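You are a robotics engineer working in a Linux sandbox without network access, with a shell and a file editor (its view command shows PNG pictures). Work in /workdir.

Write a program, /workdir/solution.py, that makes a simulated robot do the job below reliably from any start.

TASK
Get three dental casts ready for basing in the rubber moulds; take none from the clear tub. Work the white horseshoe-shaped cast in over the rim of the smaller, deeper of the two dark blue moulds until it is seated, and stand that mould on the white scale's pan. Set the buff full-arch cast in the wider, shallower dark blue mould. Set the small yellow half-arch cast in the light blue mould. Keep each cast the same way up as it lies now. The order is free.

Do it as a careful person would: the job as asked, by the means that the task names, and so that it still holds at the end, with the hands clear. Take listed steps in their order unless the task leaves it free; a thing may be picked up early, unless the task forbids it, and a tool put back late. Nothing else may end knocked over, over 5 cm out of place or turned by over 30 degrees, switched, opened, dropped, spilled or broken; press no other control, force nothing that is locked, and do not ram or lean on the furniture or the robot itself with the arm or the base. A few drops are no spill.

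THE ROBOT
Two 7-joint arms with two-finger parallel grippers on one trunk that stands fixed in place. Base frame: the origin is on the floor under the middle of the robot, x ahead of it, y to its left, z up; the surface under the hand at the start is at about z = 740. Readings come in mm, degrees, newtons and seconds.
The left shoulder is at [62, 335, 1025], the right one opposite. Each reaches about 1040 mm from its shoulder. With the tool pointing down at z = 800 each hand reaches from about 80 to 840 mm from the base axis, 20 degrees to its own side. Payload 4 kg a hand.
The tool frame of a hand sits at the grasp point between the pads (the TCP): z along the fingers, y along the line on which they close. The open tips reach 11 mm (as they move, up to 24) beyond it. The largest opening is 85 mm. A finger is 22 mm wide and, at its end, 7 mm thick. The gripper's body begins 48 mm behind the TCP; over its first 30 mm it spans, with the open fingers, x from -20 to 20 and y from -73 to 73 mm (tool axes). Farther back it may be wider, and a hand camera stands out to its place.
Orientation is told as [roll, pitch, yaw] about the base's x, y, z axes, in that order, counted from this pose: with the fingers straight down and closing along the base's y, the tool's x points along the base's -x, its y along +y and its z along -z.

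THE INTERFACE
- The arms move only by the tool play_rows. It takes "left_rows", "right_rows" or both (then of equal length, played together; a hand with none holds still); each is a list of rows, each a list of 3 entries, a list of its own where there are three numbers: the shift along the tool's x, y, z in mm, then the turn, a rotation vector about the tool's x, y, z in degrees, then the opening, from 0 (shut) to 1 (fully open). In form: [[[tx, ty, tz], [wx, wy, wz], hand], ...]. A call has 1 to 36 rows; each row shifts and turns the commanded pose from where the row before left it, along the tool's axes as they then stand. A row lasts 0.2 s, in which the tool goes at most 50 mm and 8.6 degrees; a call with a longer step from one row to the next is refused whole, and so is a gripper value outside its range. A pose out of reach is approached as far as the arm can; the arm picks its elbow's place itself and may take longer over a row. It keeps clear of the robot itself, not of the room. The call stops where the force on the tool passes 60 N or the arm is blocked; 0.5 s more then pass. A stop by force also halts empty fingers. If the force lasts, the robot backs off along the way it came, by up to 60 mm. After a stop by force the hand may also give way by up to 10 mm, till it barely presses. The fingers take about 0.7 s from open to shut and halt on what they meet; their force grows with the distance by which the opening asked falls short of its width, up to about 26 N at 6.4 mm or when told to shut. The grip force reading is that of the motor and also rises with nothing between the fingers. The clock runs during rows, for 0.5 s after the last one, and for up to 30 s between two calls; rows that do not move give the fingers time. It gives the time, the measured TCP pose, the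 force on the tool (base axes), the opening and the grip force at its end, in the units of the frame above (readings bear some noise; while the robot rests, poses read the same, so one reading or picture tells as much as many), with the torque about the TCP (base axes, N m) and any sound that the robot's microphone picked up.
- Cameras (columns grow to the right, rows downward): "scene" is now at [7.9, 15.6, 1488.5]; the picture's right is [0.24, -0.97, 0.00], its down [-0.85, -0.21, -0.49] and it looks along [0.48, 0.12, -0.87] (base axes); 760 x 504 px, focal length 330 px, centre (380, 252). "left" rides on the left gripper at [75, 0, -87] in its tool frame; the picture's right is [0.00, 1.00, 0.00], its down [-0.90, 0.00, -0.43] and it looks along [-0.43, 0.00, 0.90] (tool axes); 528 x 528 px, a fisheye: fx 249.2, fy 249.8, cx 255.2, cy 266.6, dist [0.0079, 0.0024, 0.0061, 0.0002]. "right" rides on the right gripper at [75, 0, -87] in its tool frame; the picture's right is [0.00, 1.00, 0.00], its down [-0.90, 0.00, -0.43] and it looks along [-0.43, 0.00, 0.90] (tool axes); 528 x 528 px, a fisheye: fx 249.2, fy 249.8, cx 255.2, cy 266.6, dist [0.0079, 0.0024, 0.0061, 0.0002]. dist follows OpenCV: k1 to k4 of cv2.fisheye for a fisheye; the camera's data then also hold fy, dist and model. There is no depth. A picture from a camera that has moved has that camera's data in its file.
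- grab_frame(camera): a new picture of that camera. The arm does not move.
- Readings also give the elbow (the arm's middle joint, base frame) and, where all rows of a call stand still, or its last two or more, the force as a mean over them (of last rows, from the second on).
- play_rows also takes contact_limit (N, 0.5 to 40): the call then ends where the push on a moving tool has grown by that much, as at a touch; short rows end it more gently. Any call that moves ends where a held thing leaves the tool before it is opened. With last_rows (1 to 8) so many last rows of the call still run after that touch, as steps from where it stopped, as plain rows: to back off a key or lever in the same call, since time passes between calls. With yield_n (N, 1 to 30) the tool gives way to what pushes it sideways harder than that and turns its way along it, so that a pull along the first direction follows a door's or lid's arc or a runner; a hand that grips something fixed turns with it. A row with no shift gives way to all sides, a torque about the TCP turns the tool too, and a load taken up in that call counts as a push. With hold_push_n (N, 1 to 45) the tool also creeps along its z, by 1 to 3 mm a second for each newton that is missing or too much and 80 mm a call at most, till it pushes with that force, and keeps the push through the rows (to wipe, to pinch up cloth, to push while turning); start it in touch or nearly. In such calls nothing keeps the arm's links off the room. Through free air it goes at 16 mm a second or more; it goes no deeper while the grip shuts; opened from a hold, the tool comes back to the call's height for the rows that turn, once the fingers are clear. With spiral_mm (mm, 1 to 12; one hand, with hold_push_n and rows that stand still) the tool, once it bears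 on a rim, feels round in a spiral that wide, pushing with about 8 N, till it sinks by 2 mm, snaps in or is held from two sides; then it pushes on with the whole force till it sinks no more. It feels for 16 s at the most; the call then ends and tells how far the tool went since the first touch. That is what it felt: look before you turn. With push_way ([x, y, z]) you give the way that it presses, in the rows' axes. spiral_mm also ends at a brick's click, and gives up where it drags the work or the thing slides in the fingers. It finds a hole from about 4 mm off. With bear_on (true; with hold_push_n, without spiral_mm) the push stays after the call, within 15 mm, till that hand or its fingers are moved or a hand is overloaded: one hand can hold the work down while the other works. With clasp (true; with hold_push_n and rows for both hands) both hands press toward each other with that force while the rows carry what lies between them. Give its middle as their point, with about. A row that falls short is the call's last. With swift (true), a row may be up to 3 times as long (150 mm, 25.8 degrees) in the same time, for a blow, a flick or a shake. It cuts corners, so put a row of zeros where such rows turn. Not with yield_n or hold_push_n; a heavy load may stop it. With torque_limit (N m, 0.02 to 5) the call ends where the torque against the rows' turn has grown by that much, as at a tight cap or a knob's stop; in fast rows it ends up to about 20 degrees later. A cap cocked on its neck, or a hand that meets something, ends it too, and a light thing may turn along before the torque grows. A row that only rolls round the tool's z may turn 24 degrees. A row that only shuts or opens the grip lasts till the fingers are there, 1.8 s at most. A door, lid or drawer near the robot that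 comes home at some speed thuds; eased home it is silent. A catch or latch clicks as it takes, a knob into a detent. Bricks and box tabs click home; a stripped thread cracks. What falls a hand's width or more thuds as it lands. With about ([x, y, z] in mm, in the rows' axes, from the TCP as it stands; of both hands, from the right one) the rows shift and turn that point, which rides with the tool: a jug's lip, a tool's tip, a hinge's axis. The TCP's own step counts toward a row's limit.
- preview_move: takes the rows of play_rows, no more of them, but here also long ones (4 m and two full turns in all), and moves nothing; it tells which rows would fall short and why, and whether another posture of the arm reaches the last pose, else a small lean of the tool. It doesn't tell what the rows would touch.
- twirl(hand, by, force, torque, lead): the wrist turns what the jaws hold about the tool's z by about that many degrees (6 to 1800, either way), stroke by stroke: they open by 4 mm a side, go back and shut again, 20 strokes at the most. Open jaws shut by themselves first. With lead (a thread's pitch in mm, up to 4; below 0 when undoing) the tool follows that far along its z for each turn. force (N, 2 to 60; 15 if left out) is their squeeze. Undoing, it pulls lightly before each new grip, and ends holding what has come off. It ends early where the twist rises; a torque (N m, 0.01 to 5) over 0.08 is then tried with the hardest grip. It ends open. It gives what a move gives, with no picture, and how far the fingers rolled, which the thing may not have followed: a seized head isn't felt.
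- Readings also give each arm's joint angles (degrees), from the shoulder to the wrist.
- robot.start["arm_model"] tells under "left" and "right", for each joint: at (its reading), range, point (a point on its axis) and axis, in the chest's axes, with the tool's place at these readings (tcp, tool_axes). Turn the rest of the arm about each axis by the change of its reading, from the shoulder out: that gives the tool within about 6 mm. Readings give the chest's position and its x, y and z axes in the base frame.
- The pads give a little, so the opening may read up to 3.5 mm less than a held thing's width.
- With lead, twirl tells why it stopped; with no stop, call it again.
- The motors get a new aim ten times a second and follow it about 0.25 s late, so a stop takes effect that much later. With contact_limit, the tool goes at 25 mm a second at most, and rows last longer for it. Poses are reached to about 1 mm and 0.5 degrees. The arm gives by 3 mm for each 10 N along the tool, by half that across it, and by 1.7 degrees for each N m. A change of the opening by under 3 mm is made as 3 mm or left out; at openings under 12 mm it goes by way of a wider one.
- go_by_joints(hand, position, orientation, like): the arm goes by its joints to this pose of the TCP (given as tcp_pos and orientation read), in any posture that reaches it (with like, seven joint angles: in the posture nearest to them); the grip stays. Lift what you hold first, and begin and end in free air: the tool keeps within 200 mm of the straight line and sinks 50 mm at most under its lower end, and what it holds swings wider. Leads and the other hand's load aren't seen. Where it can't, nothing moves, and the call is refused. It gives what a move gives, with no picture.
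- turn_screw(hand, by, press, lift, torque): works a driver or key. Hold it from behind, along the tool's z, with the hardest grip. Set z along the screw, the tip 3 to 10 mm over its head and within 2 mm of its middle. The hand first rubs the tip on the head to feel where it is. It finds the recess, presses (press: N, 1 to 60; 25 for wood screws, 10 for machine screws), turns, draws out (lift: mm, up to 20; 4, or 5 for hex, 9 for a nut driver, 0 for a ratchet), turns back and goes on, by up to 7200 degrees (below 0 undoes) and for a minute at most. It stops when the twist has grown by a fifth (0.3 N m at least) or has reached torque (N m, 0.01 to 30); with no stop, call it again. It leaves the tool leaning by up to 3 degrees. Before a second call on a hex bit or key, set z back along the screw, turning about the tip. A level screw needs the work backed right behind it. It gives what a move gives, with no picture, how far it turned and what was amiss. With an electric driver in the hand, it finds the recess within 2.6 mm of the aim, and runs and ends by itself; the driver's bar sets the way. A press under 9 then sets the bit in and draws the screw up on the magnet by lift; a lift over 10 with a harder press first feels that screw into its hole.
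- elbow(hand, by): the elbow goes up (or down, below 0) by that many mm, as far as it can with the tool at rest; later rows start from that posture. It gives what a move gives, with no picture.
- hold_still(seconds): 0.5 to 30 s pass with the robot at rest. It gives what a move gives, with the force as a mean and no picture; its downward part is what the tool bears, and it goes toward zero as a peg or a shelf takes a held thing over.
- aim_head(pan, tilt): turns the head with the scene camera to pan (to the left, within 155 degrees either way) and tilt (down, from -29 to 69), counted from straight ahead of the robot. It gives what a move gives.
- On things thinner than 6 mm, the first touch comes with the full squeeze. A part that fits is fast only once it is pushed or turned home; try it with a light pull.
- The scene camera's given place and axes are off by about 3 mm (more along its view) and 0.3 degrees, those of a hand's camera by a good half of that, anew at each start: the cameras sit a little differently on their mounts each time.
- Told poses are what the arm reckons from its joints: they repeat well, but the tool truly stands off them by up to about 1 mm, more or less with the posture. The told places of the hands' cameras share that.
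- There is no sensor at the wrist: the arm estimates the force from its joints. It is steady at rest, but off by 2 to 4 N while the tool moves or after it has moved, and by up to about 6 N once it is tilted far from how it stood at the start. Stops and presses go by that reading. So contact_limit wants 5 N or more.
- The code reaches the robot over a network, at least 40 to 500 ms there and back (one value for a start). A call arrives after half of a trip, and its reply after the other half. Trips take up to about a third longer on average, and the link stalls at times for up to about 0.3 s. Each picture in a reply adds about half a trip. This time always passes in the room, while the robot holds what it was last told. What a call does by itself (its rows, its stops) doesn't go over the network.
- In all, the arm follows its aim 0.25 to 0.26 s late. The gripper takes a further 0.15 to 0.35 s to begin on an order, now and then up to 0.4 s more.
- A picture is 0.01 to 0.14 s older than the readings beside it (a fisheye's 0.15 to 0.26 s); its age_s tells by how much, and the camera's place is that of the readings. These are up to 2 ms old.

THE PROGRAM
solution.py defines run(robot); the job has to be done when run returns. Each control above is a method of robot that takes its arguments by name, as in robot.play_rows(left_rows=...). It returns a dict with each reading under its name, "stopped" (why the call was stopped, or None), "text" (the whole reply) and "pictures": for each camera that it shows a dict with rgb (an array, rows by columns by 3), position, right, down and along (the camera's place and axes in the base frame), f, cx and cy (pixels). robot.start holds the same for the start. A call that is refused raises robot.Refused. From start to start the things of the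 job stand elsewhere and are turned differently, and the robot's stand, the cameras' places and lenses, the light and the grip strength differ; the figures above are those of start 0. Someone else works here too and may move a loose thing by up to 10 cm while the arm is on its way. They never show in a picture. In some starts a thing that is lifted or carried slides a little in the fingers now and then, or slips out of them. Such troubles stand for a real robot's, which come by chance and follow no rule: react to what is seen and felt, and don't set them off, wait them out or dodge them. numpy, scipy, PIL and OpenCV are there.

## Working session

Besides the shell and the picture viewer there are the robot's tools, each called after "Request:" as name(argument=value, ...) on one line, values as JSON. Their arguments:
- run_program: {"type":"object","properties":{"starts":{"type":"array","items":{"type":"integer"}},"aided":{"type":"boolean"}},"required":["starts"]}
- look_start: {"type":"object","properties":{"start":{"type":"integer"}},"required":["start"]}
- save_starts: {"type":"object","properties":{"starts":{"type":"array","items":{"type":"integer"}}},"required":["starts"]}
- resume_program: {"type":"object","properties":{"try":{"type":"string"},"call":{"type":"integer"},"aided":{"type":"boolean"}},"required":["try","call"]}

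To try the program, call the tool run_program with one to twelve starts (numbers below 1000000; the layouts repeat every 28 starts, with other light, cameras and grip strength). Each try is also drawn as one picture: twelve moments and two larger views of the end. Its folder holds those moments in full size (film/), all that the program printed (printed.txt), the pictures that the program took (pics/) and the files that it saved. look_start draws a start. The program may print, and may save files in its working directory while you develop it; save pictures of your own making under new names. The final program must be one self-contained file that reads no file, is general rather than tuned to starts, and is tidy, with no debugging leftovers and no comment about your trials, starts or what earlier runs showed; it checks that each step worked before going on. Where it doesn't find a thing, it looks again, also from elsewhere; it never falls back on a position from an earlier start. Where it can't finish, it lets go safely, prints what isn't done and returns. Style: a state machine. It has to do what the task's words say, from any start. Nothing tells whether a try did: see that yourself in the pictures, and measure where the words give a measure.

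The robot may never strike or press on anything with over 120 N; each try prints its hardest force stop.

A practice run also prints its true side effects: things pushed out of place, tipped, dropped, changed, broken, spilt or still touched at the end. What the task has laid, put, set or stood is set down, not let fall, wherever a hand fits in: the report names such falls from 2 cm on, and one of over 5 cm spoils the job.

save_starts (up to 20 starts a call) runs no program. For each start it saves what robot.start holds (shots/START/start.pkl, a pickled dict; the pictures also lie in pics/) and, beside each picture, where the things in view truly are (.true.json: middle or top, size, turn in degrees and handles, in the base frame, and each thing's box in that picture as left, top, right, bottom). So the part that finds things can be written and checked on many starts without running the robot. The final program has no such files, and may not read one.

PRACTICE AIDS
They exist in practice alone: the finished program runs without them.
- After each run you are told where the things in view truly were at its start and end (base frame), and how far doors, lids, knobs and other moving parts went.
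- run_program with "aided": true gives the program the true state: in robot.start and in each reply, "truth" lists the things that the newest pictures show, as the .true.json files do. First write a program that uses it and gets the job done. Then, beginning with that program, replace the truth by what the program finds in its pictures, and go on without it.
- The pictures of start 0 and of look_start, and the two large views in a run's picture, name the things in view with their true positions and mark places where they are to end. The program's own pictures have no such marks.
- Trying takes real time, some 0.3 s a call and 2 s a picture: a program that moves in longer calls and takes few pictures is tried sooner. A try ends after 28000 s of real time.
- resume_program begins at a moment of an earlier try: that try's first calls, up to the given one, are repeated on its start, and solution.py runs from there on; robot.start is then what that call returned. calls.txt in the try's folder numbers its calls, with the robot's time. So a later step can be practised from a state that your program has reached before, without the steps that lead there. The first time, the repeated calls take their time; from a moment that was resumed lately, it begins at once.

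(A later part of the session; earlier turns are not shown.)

Request:
run_program(starts=[410,412,414,415])

```text
start 410: the program ran to its end; ended at 219 s after 108 calls; force stops 0; side effects: none; picture: runs/055_start410/film.png
truly, at the start (base frame, mm): white lower cast middle [461.0, 345.0, 752.0], turned 138.0 degrees; medium base former middle [519.0, 200.0, 754.0], turned 87.0 degrees; kitchen scale pan top [558.0, -150.0, 758.0], turned -90.0 degrees; buff upper cast middle [602.0, 357.0, 754.0], turned 6.0 degrees; large base former middle [800.0, -76.0, 750.0], turned 146.0 degrees; numbered yellow part cast middle [416.0, 205.0, 751.0], turned 176.0 degrees; small base former middle [409.0, 59.0, 756.0], turned -91.0 degrees; kitchen scale middle [540.0, -150.0, 749.0], turned -90.0 degrees; yellow cast scrap middle [595.0, 474.0, 778.0], turned -130.0 degrees; kitchen scale tare button middle [454.0, -205.0, 759.0], slid to -0.0 (shut 0.0, open 2.0); yellow cast scrap middle [577.0, 496.0, 774.0], turned -121.0 degrees; blue impression tray middle [601.0, 522.0, 782.0], turned 139.0 degrees; white cast scrap middle [542.0, 506.0, 767.0], turned -66.0 degrees; yellow upper cast middle [585.0, 483.0, 757.0], turned 33.0 degrees; hollow printed model middle [406.0, 443.0, 754.0], turned -90.0 degrees; buff cast scrap middle [573.0, 517.0, 765.0], turned -144.0 degrees
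truly, at the end (base frame, mm): white lower cast middle [558.0, -149.0, 773.0], turned 26.0 degrees; medium base former middle [560.0, -150.0, 772.0], turned 26.0 degrees; kitchen scale pan top [558.0, -150.0, 758.0], turned -90.0 degrees; buff upper cast middle [798.0, -77.0, 758.0], turned -125.0 degrees; large base former middle [800.0, -76.0, 750.0], turned 146.0 degrees; numbered yellow part cast middle [407.0, 67.0, 755.0], turned -22.0 degrees; small base former middle [409.0, 59.0, 756.0], turned -91.0 degrees; hollow printed model middle [406.0, 443.0, 754.0], turned -90.0 degrees; printed arch model middle [438.0, 562.0, 751.0], turned -90.0 degrees; white cast scrap middle [542.0, 506.0, 767.0], turned -66.0 degrees; yellow cast scrap middle [577.0, 496.0, 774.0], turned -121.0 degrees; yellow cast scrap middle [572.0, 544.0, 772.0], turned -146.0 degrees; blue impression tray middle [601.0, 522.0, 782.0], turned 139.0 degrees; yellow cast scrap middle [591.0, 545.0, 784.0], turned -157.0 degrees; yellow cast scrap middle [595.0, 474.0, 778.0], turned -130.0 degrees; collet ring middle [438.0, 694.0, 753.0], turned to 0.0 degrees (shut 0.0, open 60.0)
truly, parts that move: kitchen scale tare button slides from 0 (shut) to 2 (open) mm: -0 at the start, -0 to -0 on the way, -0 at the end; collet ring turns from 0 (shut) to 60 (open) degrees: 0 at the start, 0 to 0 on the way, 0 at the end
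Done: the three casts are in their moulds, and the deep mould stands on the scale.

start 412: the program ran to its end; ended at 315 s after 135 calls; force stops 0; side effects: none; picture: runs/055_start412/film.png
truly, at the start (base frame, mm): white lower cast middle [620.0, 305.0, 752.0], turned 128.0 degrees; medium base former middle [738.0, 223.0, 754.0], turned -104.0 degrees; kitchen scale pan top [608.0, -200.0, 758.0], turned -90.0 degrees; buff upper cast middle [446.0, 279.0, 754.0], turned 112.0 degrees; large base former middle [737.0, -33.0, 750.0], turned 92.0 degrees; numbered yellow part cast middle [563.0, 77.0, 751.0], turned -150.0 degrees; small base former middle [386.0, -173.0, 756.0], turned 65.0 degrees; hollow printed model middle [456.0, 393.0, 754.0], turned -90.0 degrees; white cast scrap middle [592.0, 456.0, 767.0], turned -66.0 degrees; yellow cast scrap middle [645.0, 424.0, 778.0], turned -130.0 degrees; yellow cast scrap middle [628.0, 445.0, 774.0], turned -121.0 degrees; blue impression tray middle [651.0, 471.0, 782.0], turned 139.0 degrees; buff cast scrap middle [624.0, 467.0, 765.0], turned -144.0 degrees; yellow cast scrap middle [641.0, 494.0, 784.0], turned -157.0 degrees; yellow cast scrap middle [622.0, 494.0, 772.0], turned -146.0 degrees; yellow upper cast middle [635.0, 433.0, 757.0], turned 33.0 degrees
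truly, at the end (base frame, mm): white lower cast middle [605.0, -198.0, 773.0], turned 109.0 degrees; medium base former middle [607.0, -197.0, 772.0], turned 107.0 degrees; kitchen scale pan top [608.0, -200.0, 758.0], turned -90.0 degrees; buff upper cast middle [732.0, -26.0, 758.0], turned 3.0 degrees; large base former middle [737.0, -33.0, 750.0], turned 92.0 degrees; numbered yellow part cast middle [385.0, -177.0, 755.0], turned 136.0 degrees; small base former middle [386.0, -173.0, 756.0], turned 65.0 degrees; hollow printed model middle [456.0, 393.0, 754.0], turned -90.0 degrees; printed arch model middle [488.0, 512.0, 751.0], turned -90.0 degrees; collet ring middle [488.0, 644.0, 753.0], turned to 0.0 degrees (shut 0.0, open 60.0); handpiece middle [484.0, 648.0, 753.0], turned 53.0 degrees; white cast scrap middle [592.0, 456.0, 767.0], turned -66.0 degrees; kitchen scale tare button middle [504.0, -255.0, 759.0], slid to -0.0 (shut 0.0, open 2.0); yellow cast scrap middle [622.0, 494.0, 772.0], turned -146.0 degrees; yellow cast scrap middle [628.0, 445.0, 774.0], turned -121.0 degrees; buff cast scrap middle [624.0, 467.0, 765.0], turned -144.0 degrees
truly, parts that move: collet ring turns from 0 (shut) to 60 (open) degrees: 0 at the start, 0 to 0 on the way, 0 at the end; kitchen scale tare button slides from 0 (shut) to 2 (open) mm: -0 at the start, -0 to -0 on the way, -0 at the end
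Setback: the right arm was stopped: stopped in row 5 (right hand): the held thing left the tool; the commanded pose is now the measured one
Done: the three casts are in their moulds, and the deep mould stands on the scale.

start 414: the program ran to its end; ended at 313 s after 161 calls; force stops 0; side effects: none; picture: runs/055_start414/film.png
truly, at the start (base frame, mm): white lower cast middle [520.0, 271.0, 752.0], turned -134.0 degrees; medium base former middle [657.0, 180.0, 754.0], turned 87.0 degrees; kitchen scale pan top [658.0, -150.0, 758.0], turned -90.0 degrees; buff upper cast middle [840.0, 334.0, 754.0], turned -126.0 degrees; large base former middle [834.0, 28.0, 750.0], turned -84.0 degrees; numbered yellow part cast middle [665.0, 316.0, 751.0], turned -35.0 degrees; small base former middle [441.0, -98.0, 756.0], turned -25.0 degrees; hollow printed model middle [506.0, 443.0, 754.0], turned -90.0 degrees; yellow cast scrap middle [695.0, 474.0, 778.0], turned -130.0 degrees; white cast scrap middle [642.0, 506.0, 767.0], turned -66.0 degrees; yellow cast scrap middle [677.0, 496.0, 774.0], turned -121.0 degrees; blue impression tray middle [701.0, 522.0, 782.0], turned 139.0 degrees; yellow upper cast middle [685.0, 483.0, 757.0], turned 33.0 degrees; buff cast scrap middle [673.0, 517.0, 765.0], turned -144.0 degrees; kitchen scale tare button middle [554.0, -205.0, 759.0], slid to -0.0 (shut 0.0, open 2.0); printed arch model middle [538.0, 562.0, 751.0], turned -90.0 degrees
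truly, at the end (base frame, mm): white lower cast middle [655.0, -148.0, 773.0], turned 121.0 degrees; medium base former middle [658.0, -147.0, 772.0], turned 121.0 degrees; kitchen scale pan top [658.0, -150.0, 758.0], turned -90.0 degrees; buff upper cast middle [839.0, 32.0, 758.0], turned -87.0 degrees; large base former middle [834.0, 28.0, 750.0], turned -84.0 degrees; numbered yellow part cast middle [434.0, -98.0, 755.0], turned 41.0 degrees; small base former middle [441.0, -98.0, 756.0], turned -25.0 degrees; hollow printed model middle [506.0, 443.0, 754.0], turned -90.0 degrees; printed arch model middle [538.0, 562.0, 751.0], turned -90.0 degrees; white cast scrap middle [642.0, 506.0, 767.0], turned -66.0 degrees; collet ring middle [538.0, 694.0, 753.0], turned to 0.0 degrees (shut 0.0, open 60.0); handpiece middle [534.0, 698.0, 753.0], turned 53.0 degrees; yellow cast scrap middle [677.0, 496.0, 774.0], turned -121.0 degrees; yellow cast scrap middle [672.0, 544.0, 772.0], turned -146.0 degrees; buff cast scrap middle [673.0, 517.0, 765.0], turned -144.0 degrees; kitchen scale tare button middle [554.0, -205.0, 759.0], slid to -0.0 (shut 0.0, open 2.0)
truly, parts that move: kitchen scale tare button slides from 0 (shut) to 2 (open) mm: -0 at the start, -0 to -0 on the way, -0 at the end; collet ring turns from 0 (shut) to 60 (open) degrees: 0 at the start, 0 to 0 on the way, 0 at the end
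Setback: the left arm was stopped: stopped in row 5 (left hand): the held thing left the tool; the commanded pose is now the measured one
Setback: the left arm was stopped: stopped in row 8 (left hand): the held thing left the tool; the commanded pose is now the measured one
Done: the three casts are in their moulds, and the deep mould stands on the scale.

start 415: the program ran to its end; ended at 215 s after 111 calls; force stops 0; side effects: none; picture: runs/055_start415/film.png
truly, at the start (base frame, mm): white lower cast middle [658.0, 109.0, 752.0], turned 7.0 degrees; medium base former middle [549.0, 120.0, 754.0], turned 40.0 degrees; kitchen scale pan top [608.0, -250.0, 758.0], turned -90.0 degrees; buff upper cast middle [804.0, 175.0, 754.0], turned -55.0 degrees; large base former middle [820.0, -169.0, 750.0], turned -124.0 degrees; numbered yellow part cast middle [455.0, 149.0, 751.0], turned 169.0 degrees; small base former middle [457.0, -73.0, 756.0], turned 86.0 degrees; yellow cast scrap middle [645.0, 374.0, 778.0], turned -130.0 degrees; yellow cast scrap middle [628.0, 395.0, 774.0], turned -121.0 degrees; white cast scrap middle [592.0, 406.0, 767.0], turned -66.0 degrees; blue impression tray middle [651.0, 421.0, 782.0], turned 139.0 degrees; yellow upper cast middle [635.0, 383.0, 757.0], turned 33.0 degrees; buff cast scrap middle [623.0, 417.0, 765.0], turned -144.0 degrees; hollow printed model middle [456.0, 343.0, 754.0], turned -90.0 degrees; clear tub middle [654.0, 415.0, 774.0], turned -148.0 degrees; yellow cast scrap middle [641.0, 444.0, 784.0], turned -157.0 degrees
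truly, at the end (base frame, mm): white lower cast middle [603.0, -251.0, 773.0], turned 121.0 degrees; medium base former middle [605.0, -250.0, 772.0], turned 121.0 degrees; kitchen scale pan top [608.0, -250.0, 758.0], turned -90.0 degrees; buff upper cast middle [821.0, -171.0, 758.0], turned -36.0 degrees; large base former middle [820.0, -169.0, 750.0], turned -124.0 degrees; numbered yellow part cast middle [459.0, -80.0, 755.0], turned 159.0 degrees; small base former middle [457.0, -73.0, 756.0], turned 86.0 degrees; printed arch model middle [488.0, 462.0, 751.0], turned -90.0 degrees; hollow printed model middle [456.0, 343.0, 754.0], turned -90.0 degrees; handpiece middle [484.0, 598.0, 753.0], turned 53.0 degrees; collet ring middle [488.0, 594.0, 753.0], turned to 0.0 degrees (shut 0.0, open 60.0); kitchen scale tare button middle [504.0, -305.0, 759.0], slid to -0.0 (shut 0.0, open 2.0); white cast scrap middle [592.0, 406.0, 767.0], turned -66.0 degrees; yellow cast scrap middle [622.0, 444.0, 772.0], turned -146.0 degrees; yellow cast scrap middle [641.0, 444.0, 784.0], turned -157.0 degrees; yellow cast scrap middle [628.0, 395.0, 774.0], turned -121.0 degrees
truly, parts that move: collet ring turns from 0 (shut) to 60 (open) degrees: 0 at the start, 0 to 0 on the way, 0 at the end; kitchen scale tare button slides from 0 (shut) to 2 (open) mm: -0 at the start, -0 to -0 on the way, -0 at the end
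Done: the three casts are in their moulds, and the deep mould stands on the scale.
```

```bash
cd /workdir && cat dev/hands.py | head -40; ls runs/054_start393/pics | grep png | tr '\n' ' '; python3 dev/hands.py 054_start393 60 125 250; grep -n "meets something" -B60 -A15 solution.py | sed -n 1,160p
```

```text
import sys,glob,os,cv2,json,numpy as np
run='runs/'+sys.argv[1]; lo,hi=int(sys.argv[2]),int(sys.argv[3]); size=int(sys.argv[4]) if len(sys.argv)>4 else 300
calls=[l.split() for l in open(run+'/calls.txt')]
heads=[int(c[0]) for c in calls if c[-1]=='aim_head']
pics=[p for p in sorted(glob.glob(run+'/pics/*.png')) if not os.path.basename(p).startswith('000')]
grabs=[int(c[0]) for c in calls if c[-1]=='grab_frame']
print('surveys at',heads)
tiles=[]
for g,p in zip(grabs,pics):
    k=[g-h for h in heads if 0<g-h<=13]
    if lo<=g<=hi and (not k or k[0]==4):
        j=json.load(open(p[:-4]+'.json'))
        r,d,a=map(np.array,(j['right'],j['down'],j['along'])); z=0.9*a-0.43*d; x=-0.43*a-0.9*d
        tcp=np.array(j['position'])-75*x+87*z
        txt=f'c{g} {tcp.round().astype(int).tolist()} h{np.degrees(np.arctan2(r[1],r[0]))+90:.0f} t{np.degrees(np.arcsin(x[2])):.0f}'
        im=cv2.resize(cv2.imread(p)[40:460,45:465],(size,size)); im=(im*1.4).clip(0,255).astype(np.uint8)
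        cv2.putText(im,txt,(3,14),0,0.42,(0,0,255),1); tiles.append(im)
n=1500//size
while len(tiles)%n: tiles.append(np.zeros_like(tiles[0]))
cv2.imwrite('view/a.png',np.vstack([np.hstack(tiles[i:i+n]) for i in range(0,len(tiles),n)]))
000_left.png 000_right.png 000_scene.png 006_scene.png 007_left.png 009_left.png 011_left.png 014_left.png 018_right.png 020_right.png 026_left.png 031_left.png 035_left.png 038_left.png 044_left.png 048_left.png 051_left.png 056_left.png 060_left.png 063_left.png 069_left.png 073_left.png 077_left.png 081_left.png 087_left.png 091_left.png 095_left.png 099_left.png 101_left.png 107_left.png 109_left.png 115_left.png 117_left.png 119_left.png 121_left.png 127_left.png 129_left.png 142_scene.png 143_left.png 145_left.png 147_left.png 149_left.png 153_right.png 155_right.png 160_left.png 164_left.png 168_left.png 170_left.png 175_left.png 189_left.png 193_left.png 196_left.png 202_left.png 205_scene.png 206_left.png 208_left.png 210_left.png 212_left.png 215_right.png 217_right.png surveys at [3, 116, 173]
1431-        if not self.room.spot(thing, self.arm.photo()):
1432-            raise Setback(f'the {thing.name} is not where the hand left it')
1433-        return self.choose
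1434-
1435-    def carry(self):
1436-        """Brings the load next to its target, measures both in one photo, and lines them up."""
1437-        grip, arm, target = self.grip, self.arm, self.move.target
1438-        for _ in range(5):
1439-            over = raised(grip.hand_for(self.move.seat), BENCH + HOVER - self.move.seat[2])
1440-            if target is None:
1441-                self.travel(over)
1442-                self.measure_load(arm.photo())
1443-                return self.lower
1444-            expected = self.room.poses[target]
1445-            if target is SCALE:
1446-                self.travel(over)
1447-                self.room.spot(target, self.measure_load(arm.photo()))
1448-            elif not any(self.sight(target, raised(over, lift)) for lift in (0, 60)):
1449-                raise Setback(f'the {target.name} is not where it was seen')
1450-            seats = [seat._replace(cost=seat.cost + abs(wrap(seat.pose[3] - self.move.seat[3])) / 10)
1451-                     for seat in seats_of(self.task, self.room.poses[target])]
1452-            self.move = best_seat(grip, target, seats, self.room.terrain(grip.thing, target), 80.0)
1453-            if not self.move.grip:
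1454-                break
1455-            if gap(expected, self.room.poses[target]) < 20:
1456-                return self.lower
1457-        raise Setback(f'this grip cannot set the {grip.thing.name} in place')
1458-
1459-    def sight(self, mould, over):
1460-        """Measures the mould from a pose in which the camera sees it past the load."""
1461-        grip, terrain, options = self.grip, self.room.terrain(self.grip.thing), []
1462-        for back, swerve, lift in itertools.product((95, 65, 30, 0), range(-90, 91, 15), (0, 25, 50)):
1463-            pose = raised(over, lift)
1464-            pose[:2] = self.room.poses[mould][:2] - back * unit(over[3] + swerve)
1465-            cost = (95 - back) / 30 + abs(swerve) / 35 + lift / 8 + self.arm.strain(pose) / 2
1466-            cost += terrain.clash(grip.points(pose)) + 2 * terrain.hazard(grip.hull(pose))
1467-            options.append((cost, pose))
1468-        self.travel(min(options, key=lambda option: option[0])[1])
1469-        return self.room.spot(mould, self.measure_load(self.arm.photo()))
1470-
1471-    def lower(self):
1472-        """Sets the load down by touch and lets go."""
1473-        grip, arm, target, seat = self.grip, self.arm, self.move.target, self.move.seat
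1474-        retries = self.count['aims', grip]
1475-        if retries > 1:
1476-            seat = compose(seat, [*(2.5 * unit(120 * retries)), 0, 0])
1477-        clear = 12.0 + (target.height - target.floor if target else 10)
1478-        if target in MOULDS:
1479-            self.travel(raised(grip.hand_for(seat), max(clear, 32)))
1480-            photo, expected = arm.photo(), self.room.poses[target]
1481-            pose, score = locate(target, self.measure_load(photo), expected, 12, 15)
1482-            outlined = score > 0.8 * target.least_score
1483-            if not (gap(pose, expected) < 5 if outlined else shows_through(target, photo, expected)):
1484-                return self.again(f'the {target.name} does not stay in place')
1485-        hand, lowest = grip.hand_for(seat), grip.lowest(target)
1486-        arm.go(raised(hand, max(clear, 24)), raised(hand, clear - 4), step=10)
1487-        short = arm.feel(raised(hand, lowest), 7) + min(lowest, 0)
1488-        self.check_load()
1489-        if target and short > (8 if target is SCALE else 5):
1490-            arm.go(raised(hand, clear + 8), step=12)
1491:            return self.again(f'the {grip.thing.name} meets something before its seat')
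1492-        self.let_go(seat)
1493-        return self.verify if target else self.refind
1494-
1495-    def again(self, why):
1496-        self.count['aims', self.grip] += 1
1497-        if self.count['aims', self.grip] > 4:
1498-            raise Setback(why)
1499-        return self.carry
1500-
1501-    def let_go(self, pose):
1502-        grip, self.grip = self.grip, None
1503-        self.arm.set_opening(max(self.arm.width, grip.hold.width) + 8)
1504-        self.room.shift(grip.thing, pose)
1505-        self.arm.go(raised(self.arm.pose, HOVER), step=10)
1506-
```

View /workdir/view/a.png

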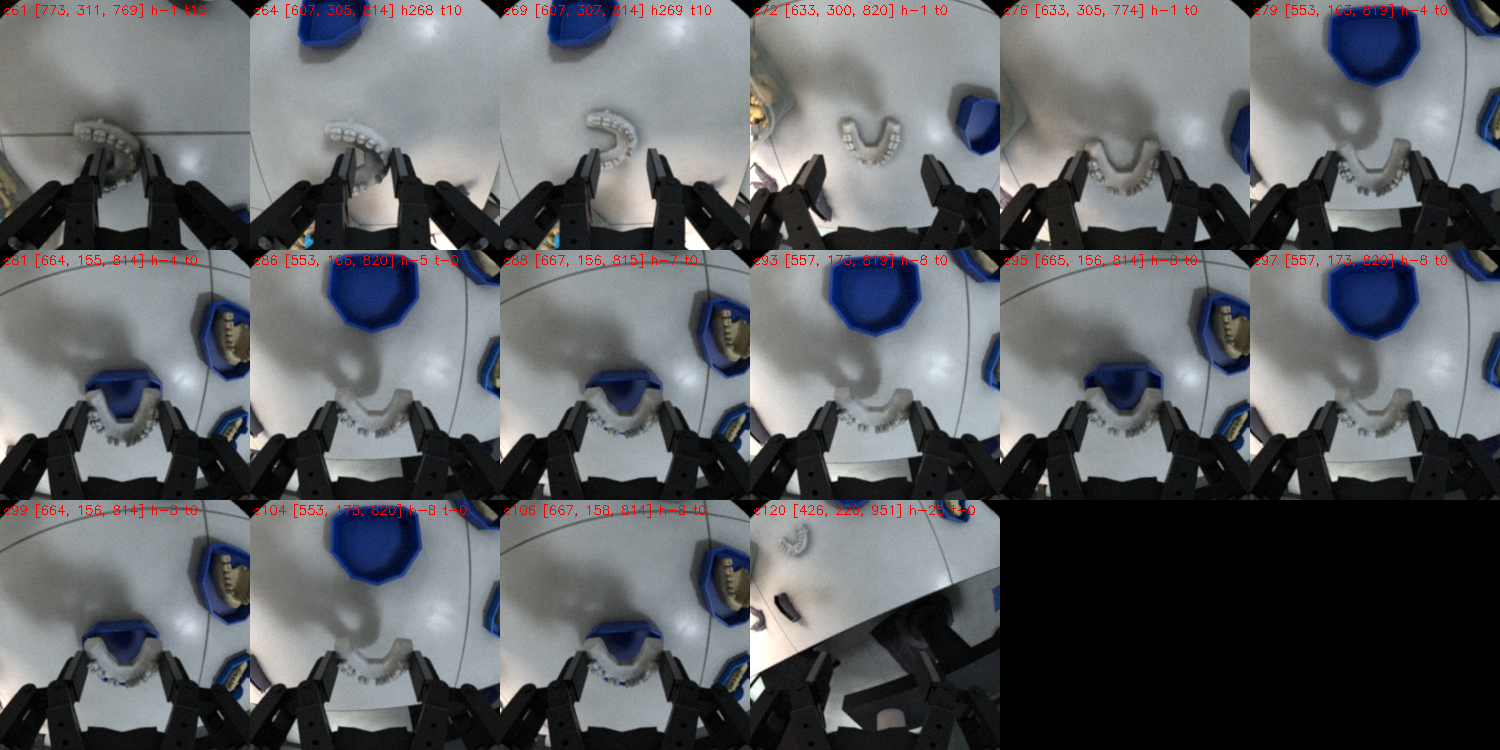

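```bash
cd /workdir && cmp solution.py dev/final_v3.py && echo same && python3 -m py_compile solution.py && echo compiles
echo "tries: $(ls -d runs/05[345]_* | wc -l)"; echo "done: $(grep -l '^Done' runs/05[345]_*/printed.txt | wc -l)"
echo "tries with slips: $(grep -l 'left the tool' runs/05[345]_*/printed.txt | wc -l)"; echo "slips: $(cat runs/05[345]_*/printed.txt | grep -c 'left the tool')"
grep -H Setback runs/05[345]_*/printed.txt | grep -v 'left the tool'
echo ---; grep -n "^import\|^from\|print(" solution.py; grep -n -i "trial\|debug\|todo\|start [0-9]\|earlier run" solution.py | cut -c1-150; sed -n 1,22p solution.py | cut -c1-150
```

```text
same
compiles
tries: 28
done: 28
tries with slips: 11
slips: 15
runs/053_start419/printed.txt:Setback: the fingers find no hold on the deep mould
runs/054_start393/printed.txt:Setback: the white cast meets something before its seat
---
6:import copy
7:import functools
8:import itertools
9:from collections import Counter, namedtuple
11:import cv2
12:import numpy as np
13:from scipy.spatial.transform import Rotation
1272:                print('Setback:', trouble)
1594:            print(f'Not done: the {task.thing.name} is not set in place on the {task.target.name}.')
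1596:            print('Done: the three casts are in their moulds, and the deep mould stands on the scale.')
422:                for trial in (best + move, best - move):
423:                    trial_value = merit(trial)
424:                    if trial_value > value:
425:                        best, value = trial, trial_value
"""Sets three dental casts in their rubber moulds and stands the deep mould on the scale.

Lengths are in mm and angles in degrees, in the robot's base frame.
A thing's pose is [x, y, z of its foot, yaw]; a hand's pose is [x, y, z of the TCP, heading, tilt].
"""
import copy
import functools
import itertools
from collections import Counter, namedtuple

import cv2
import numpy as np
from scipy.spatial.transform import Rotation

BENCH = 740.0


# ---------------------------------------------------------------- geometry

def wrap(angle):
    return (angle + 180.0) % 360.0 - 180.0
```

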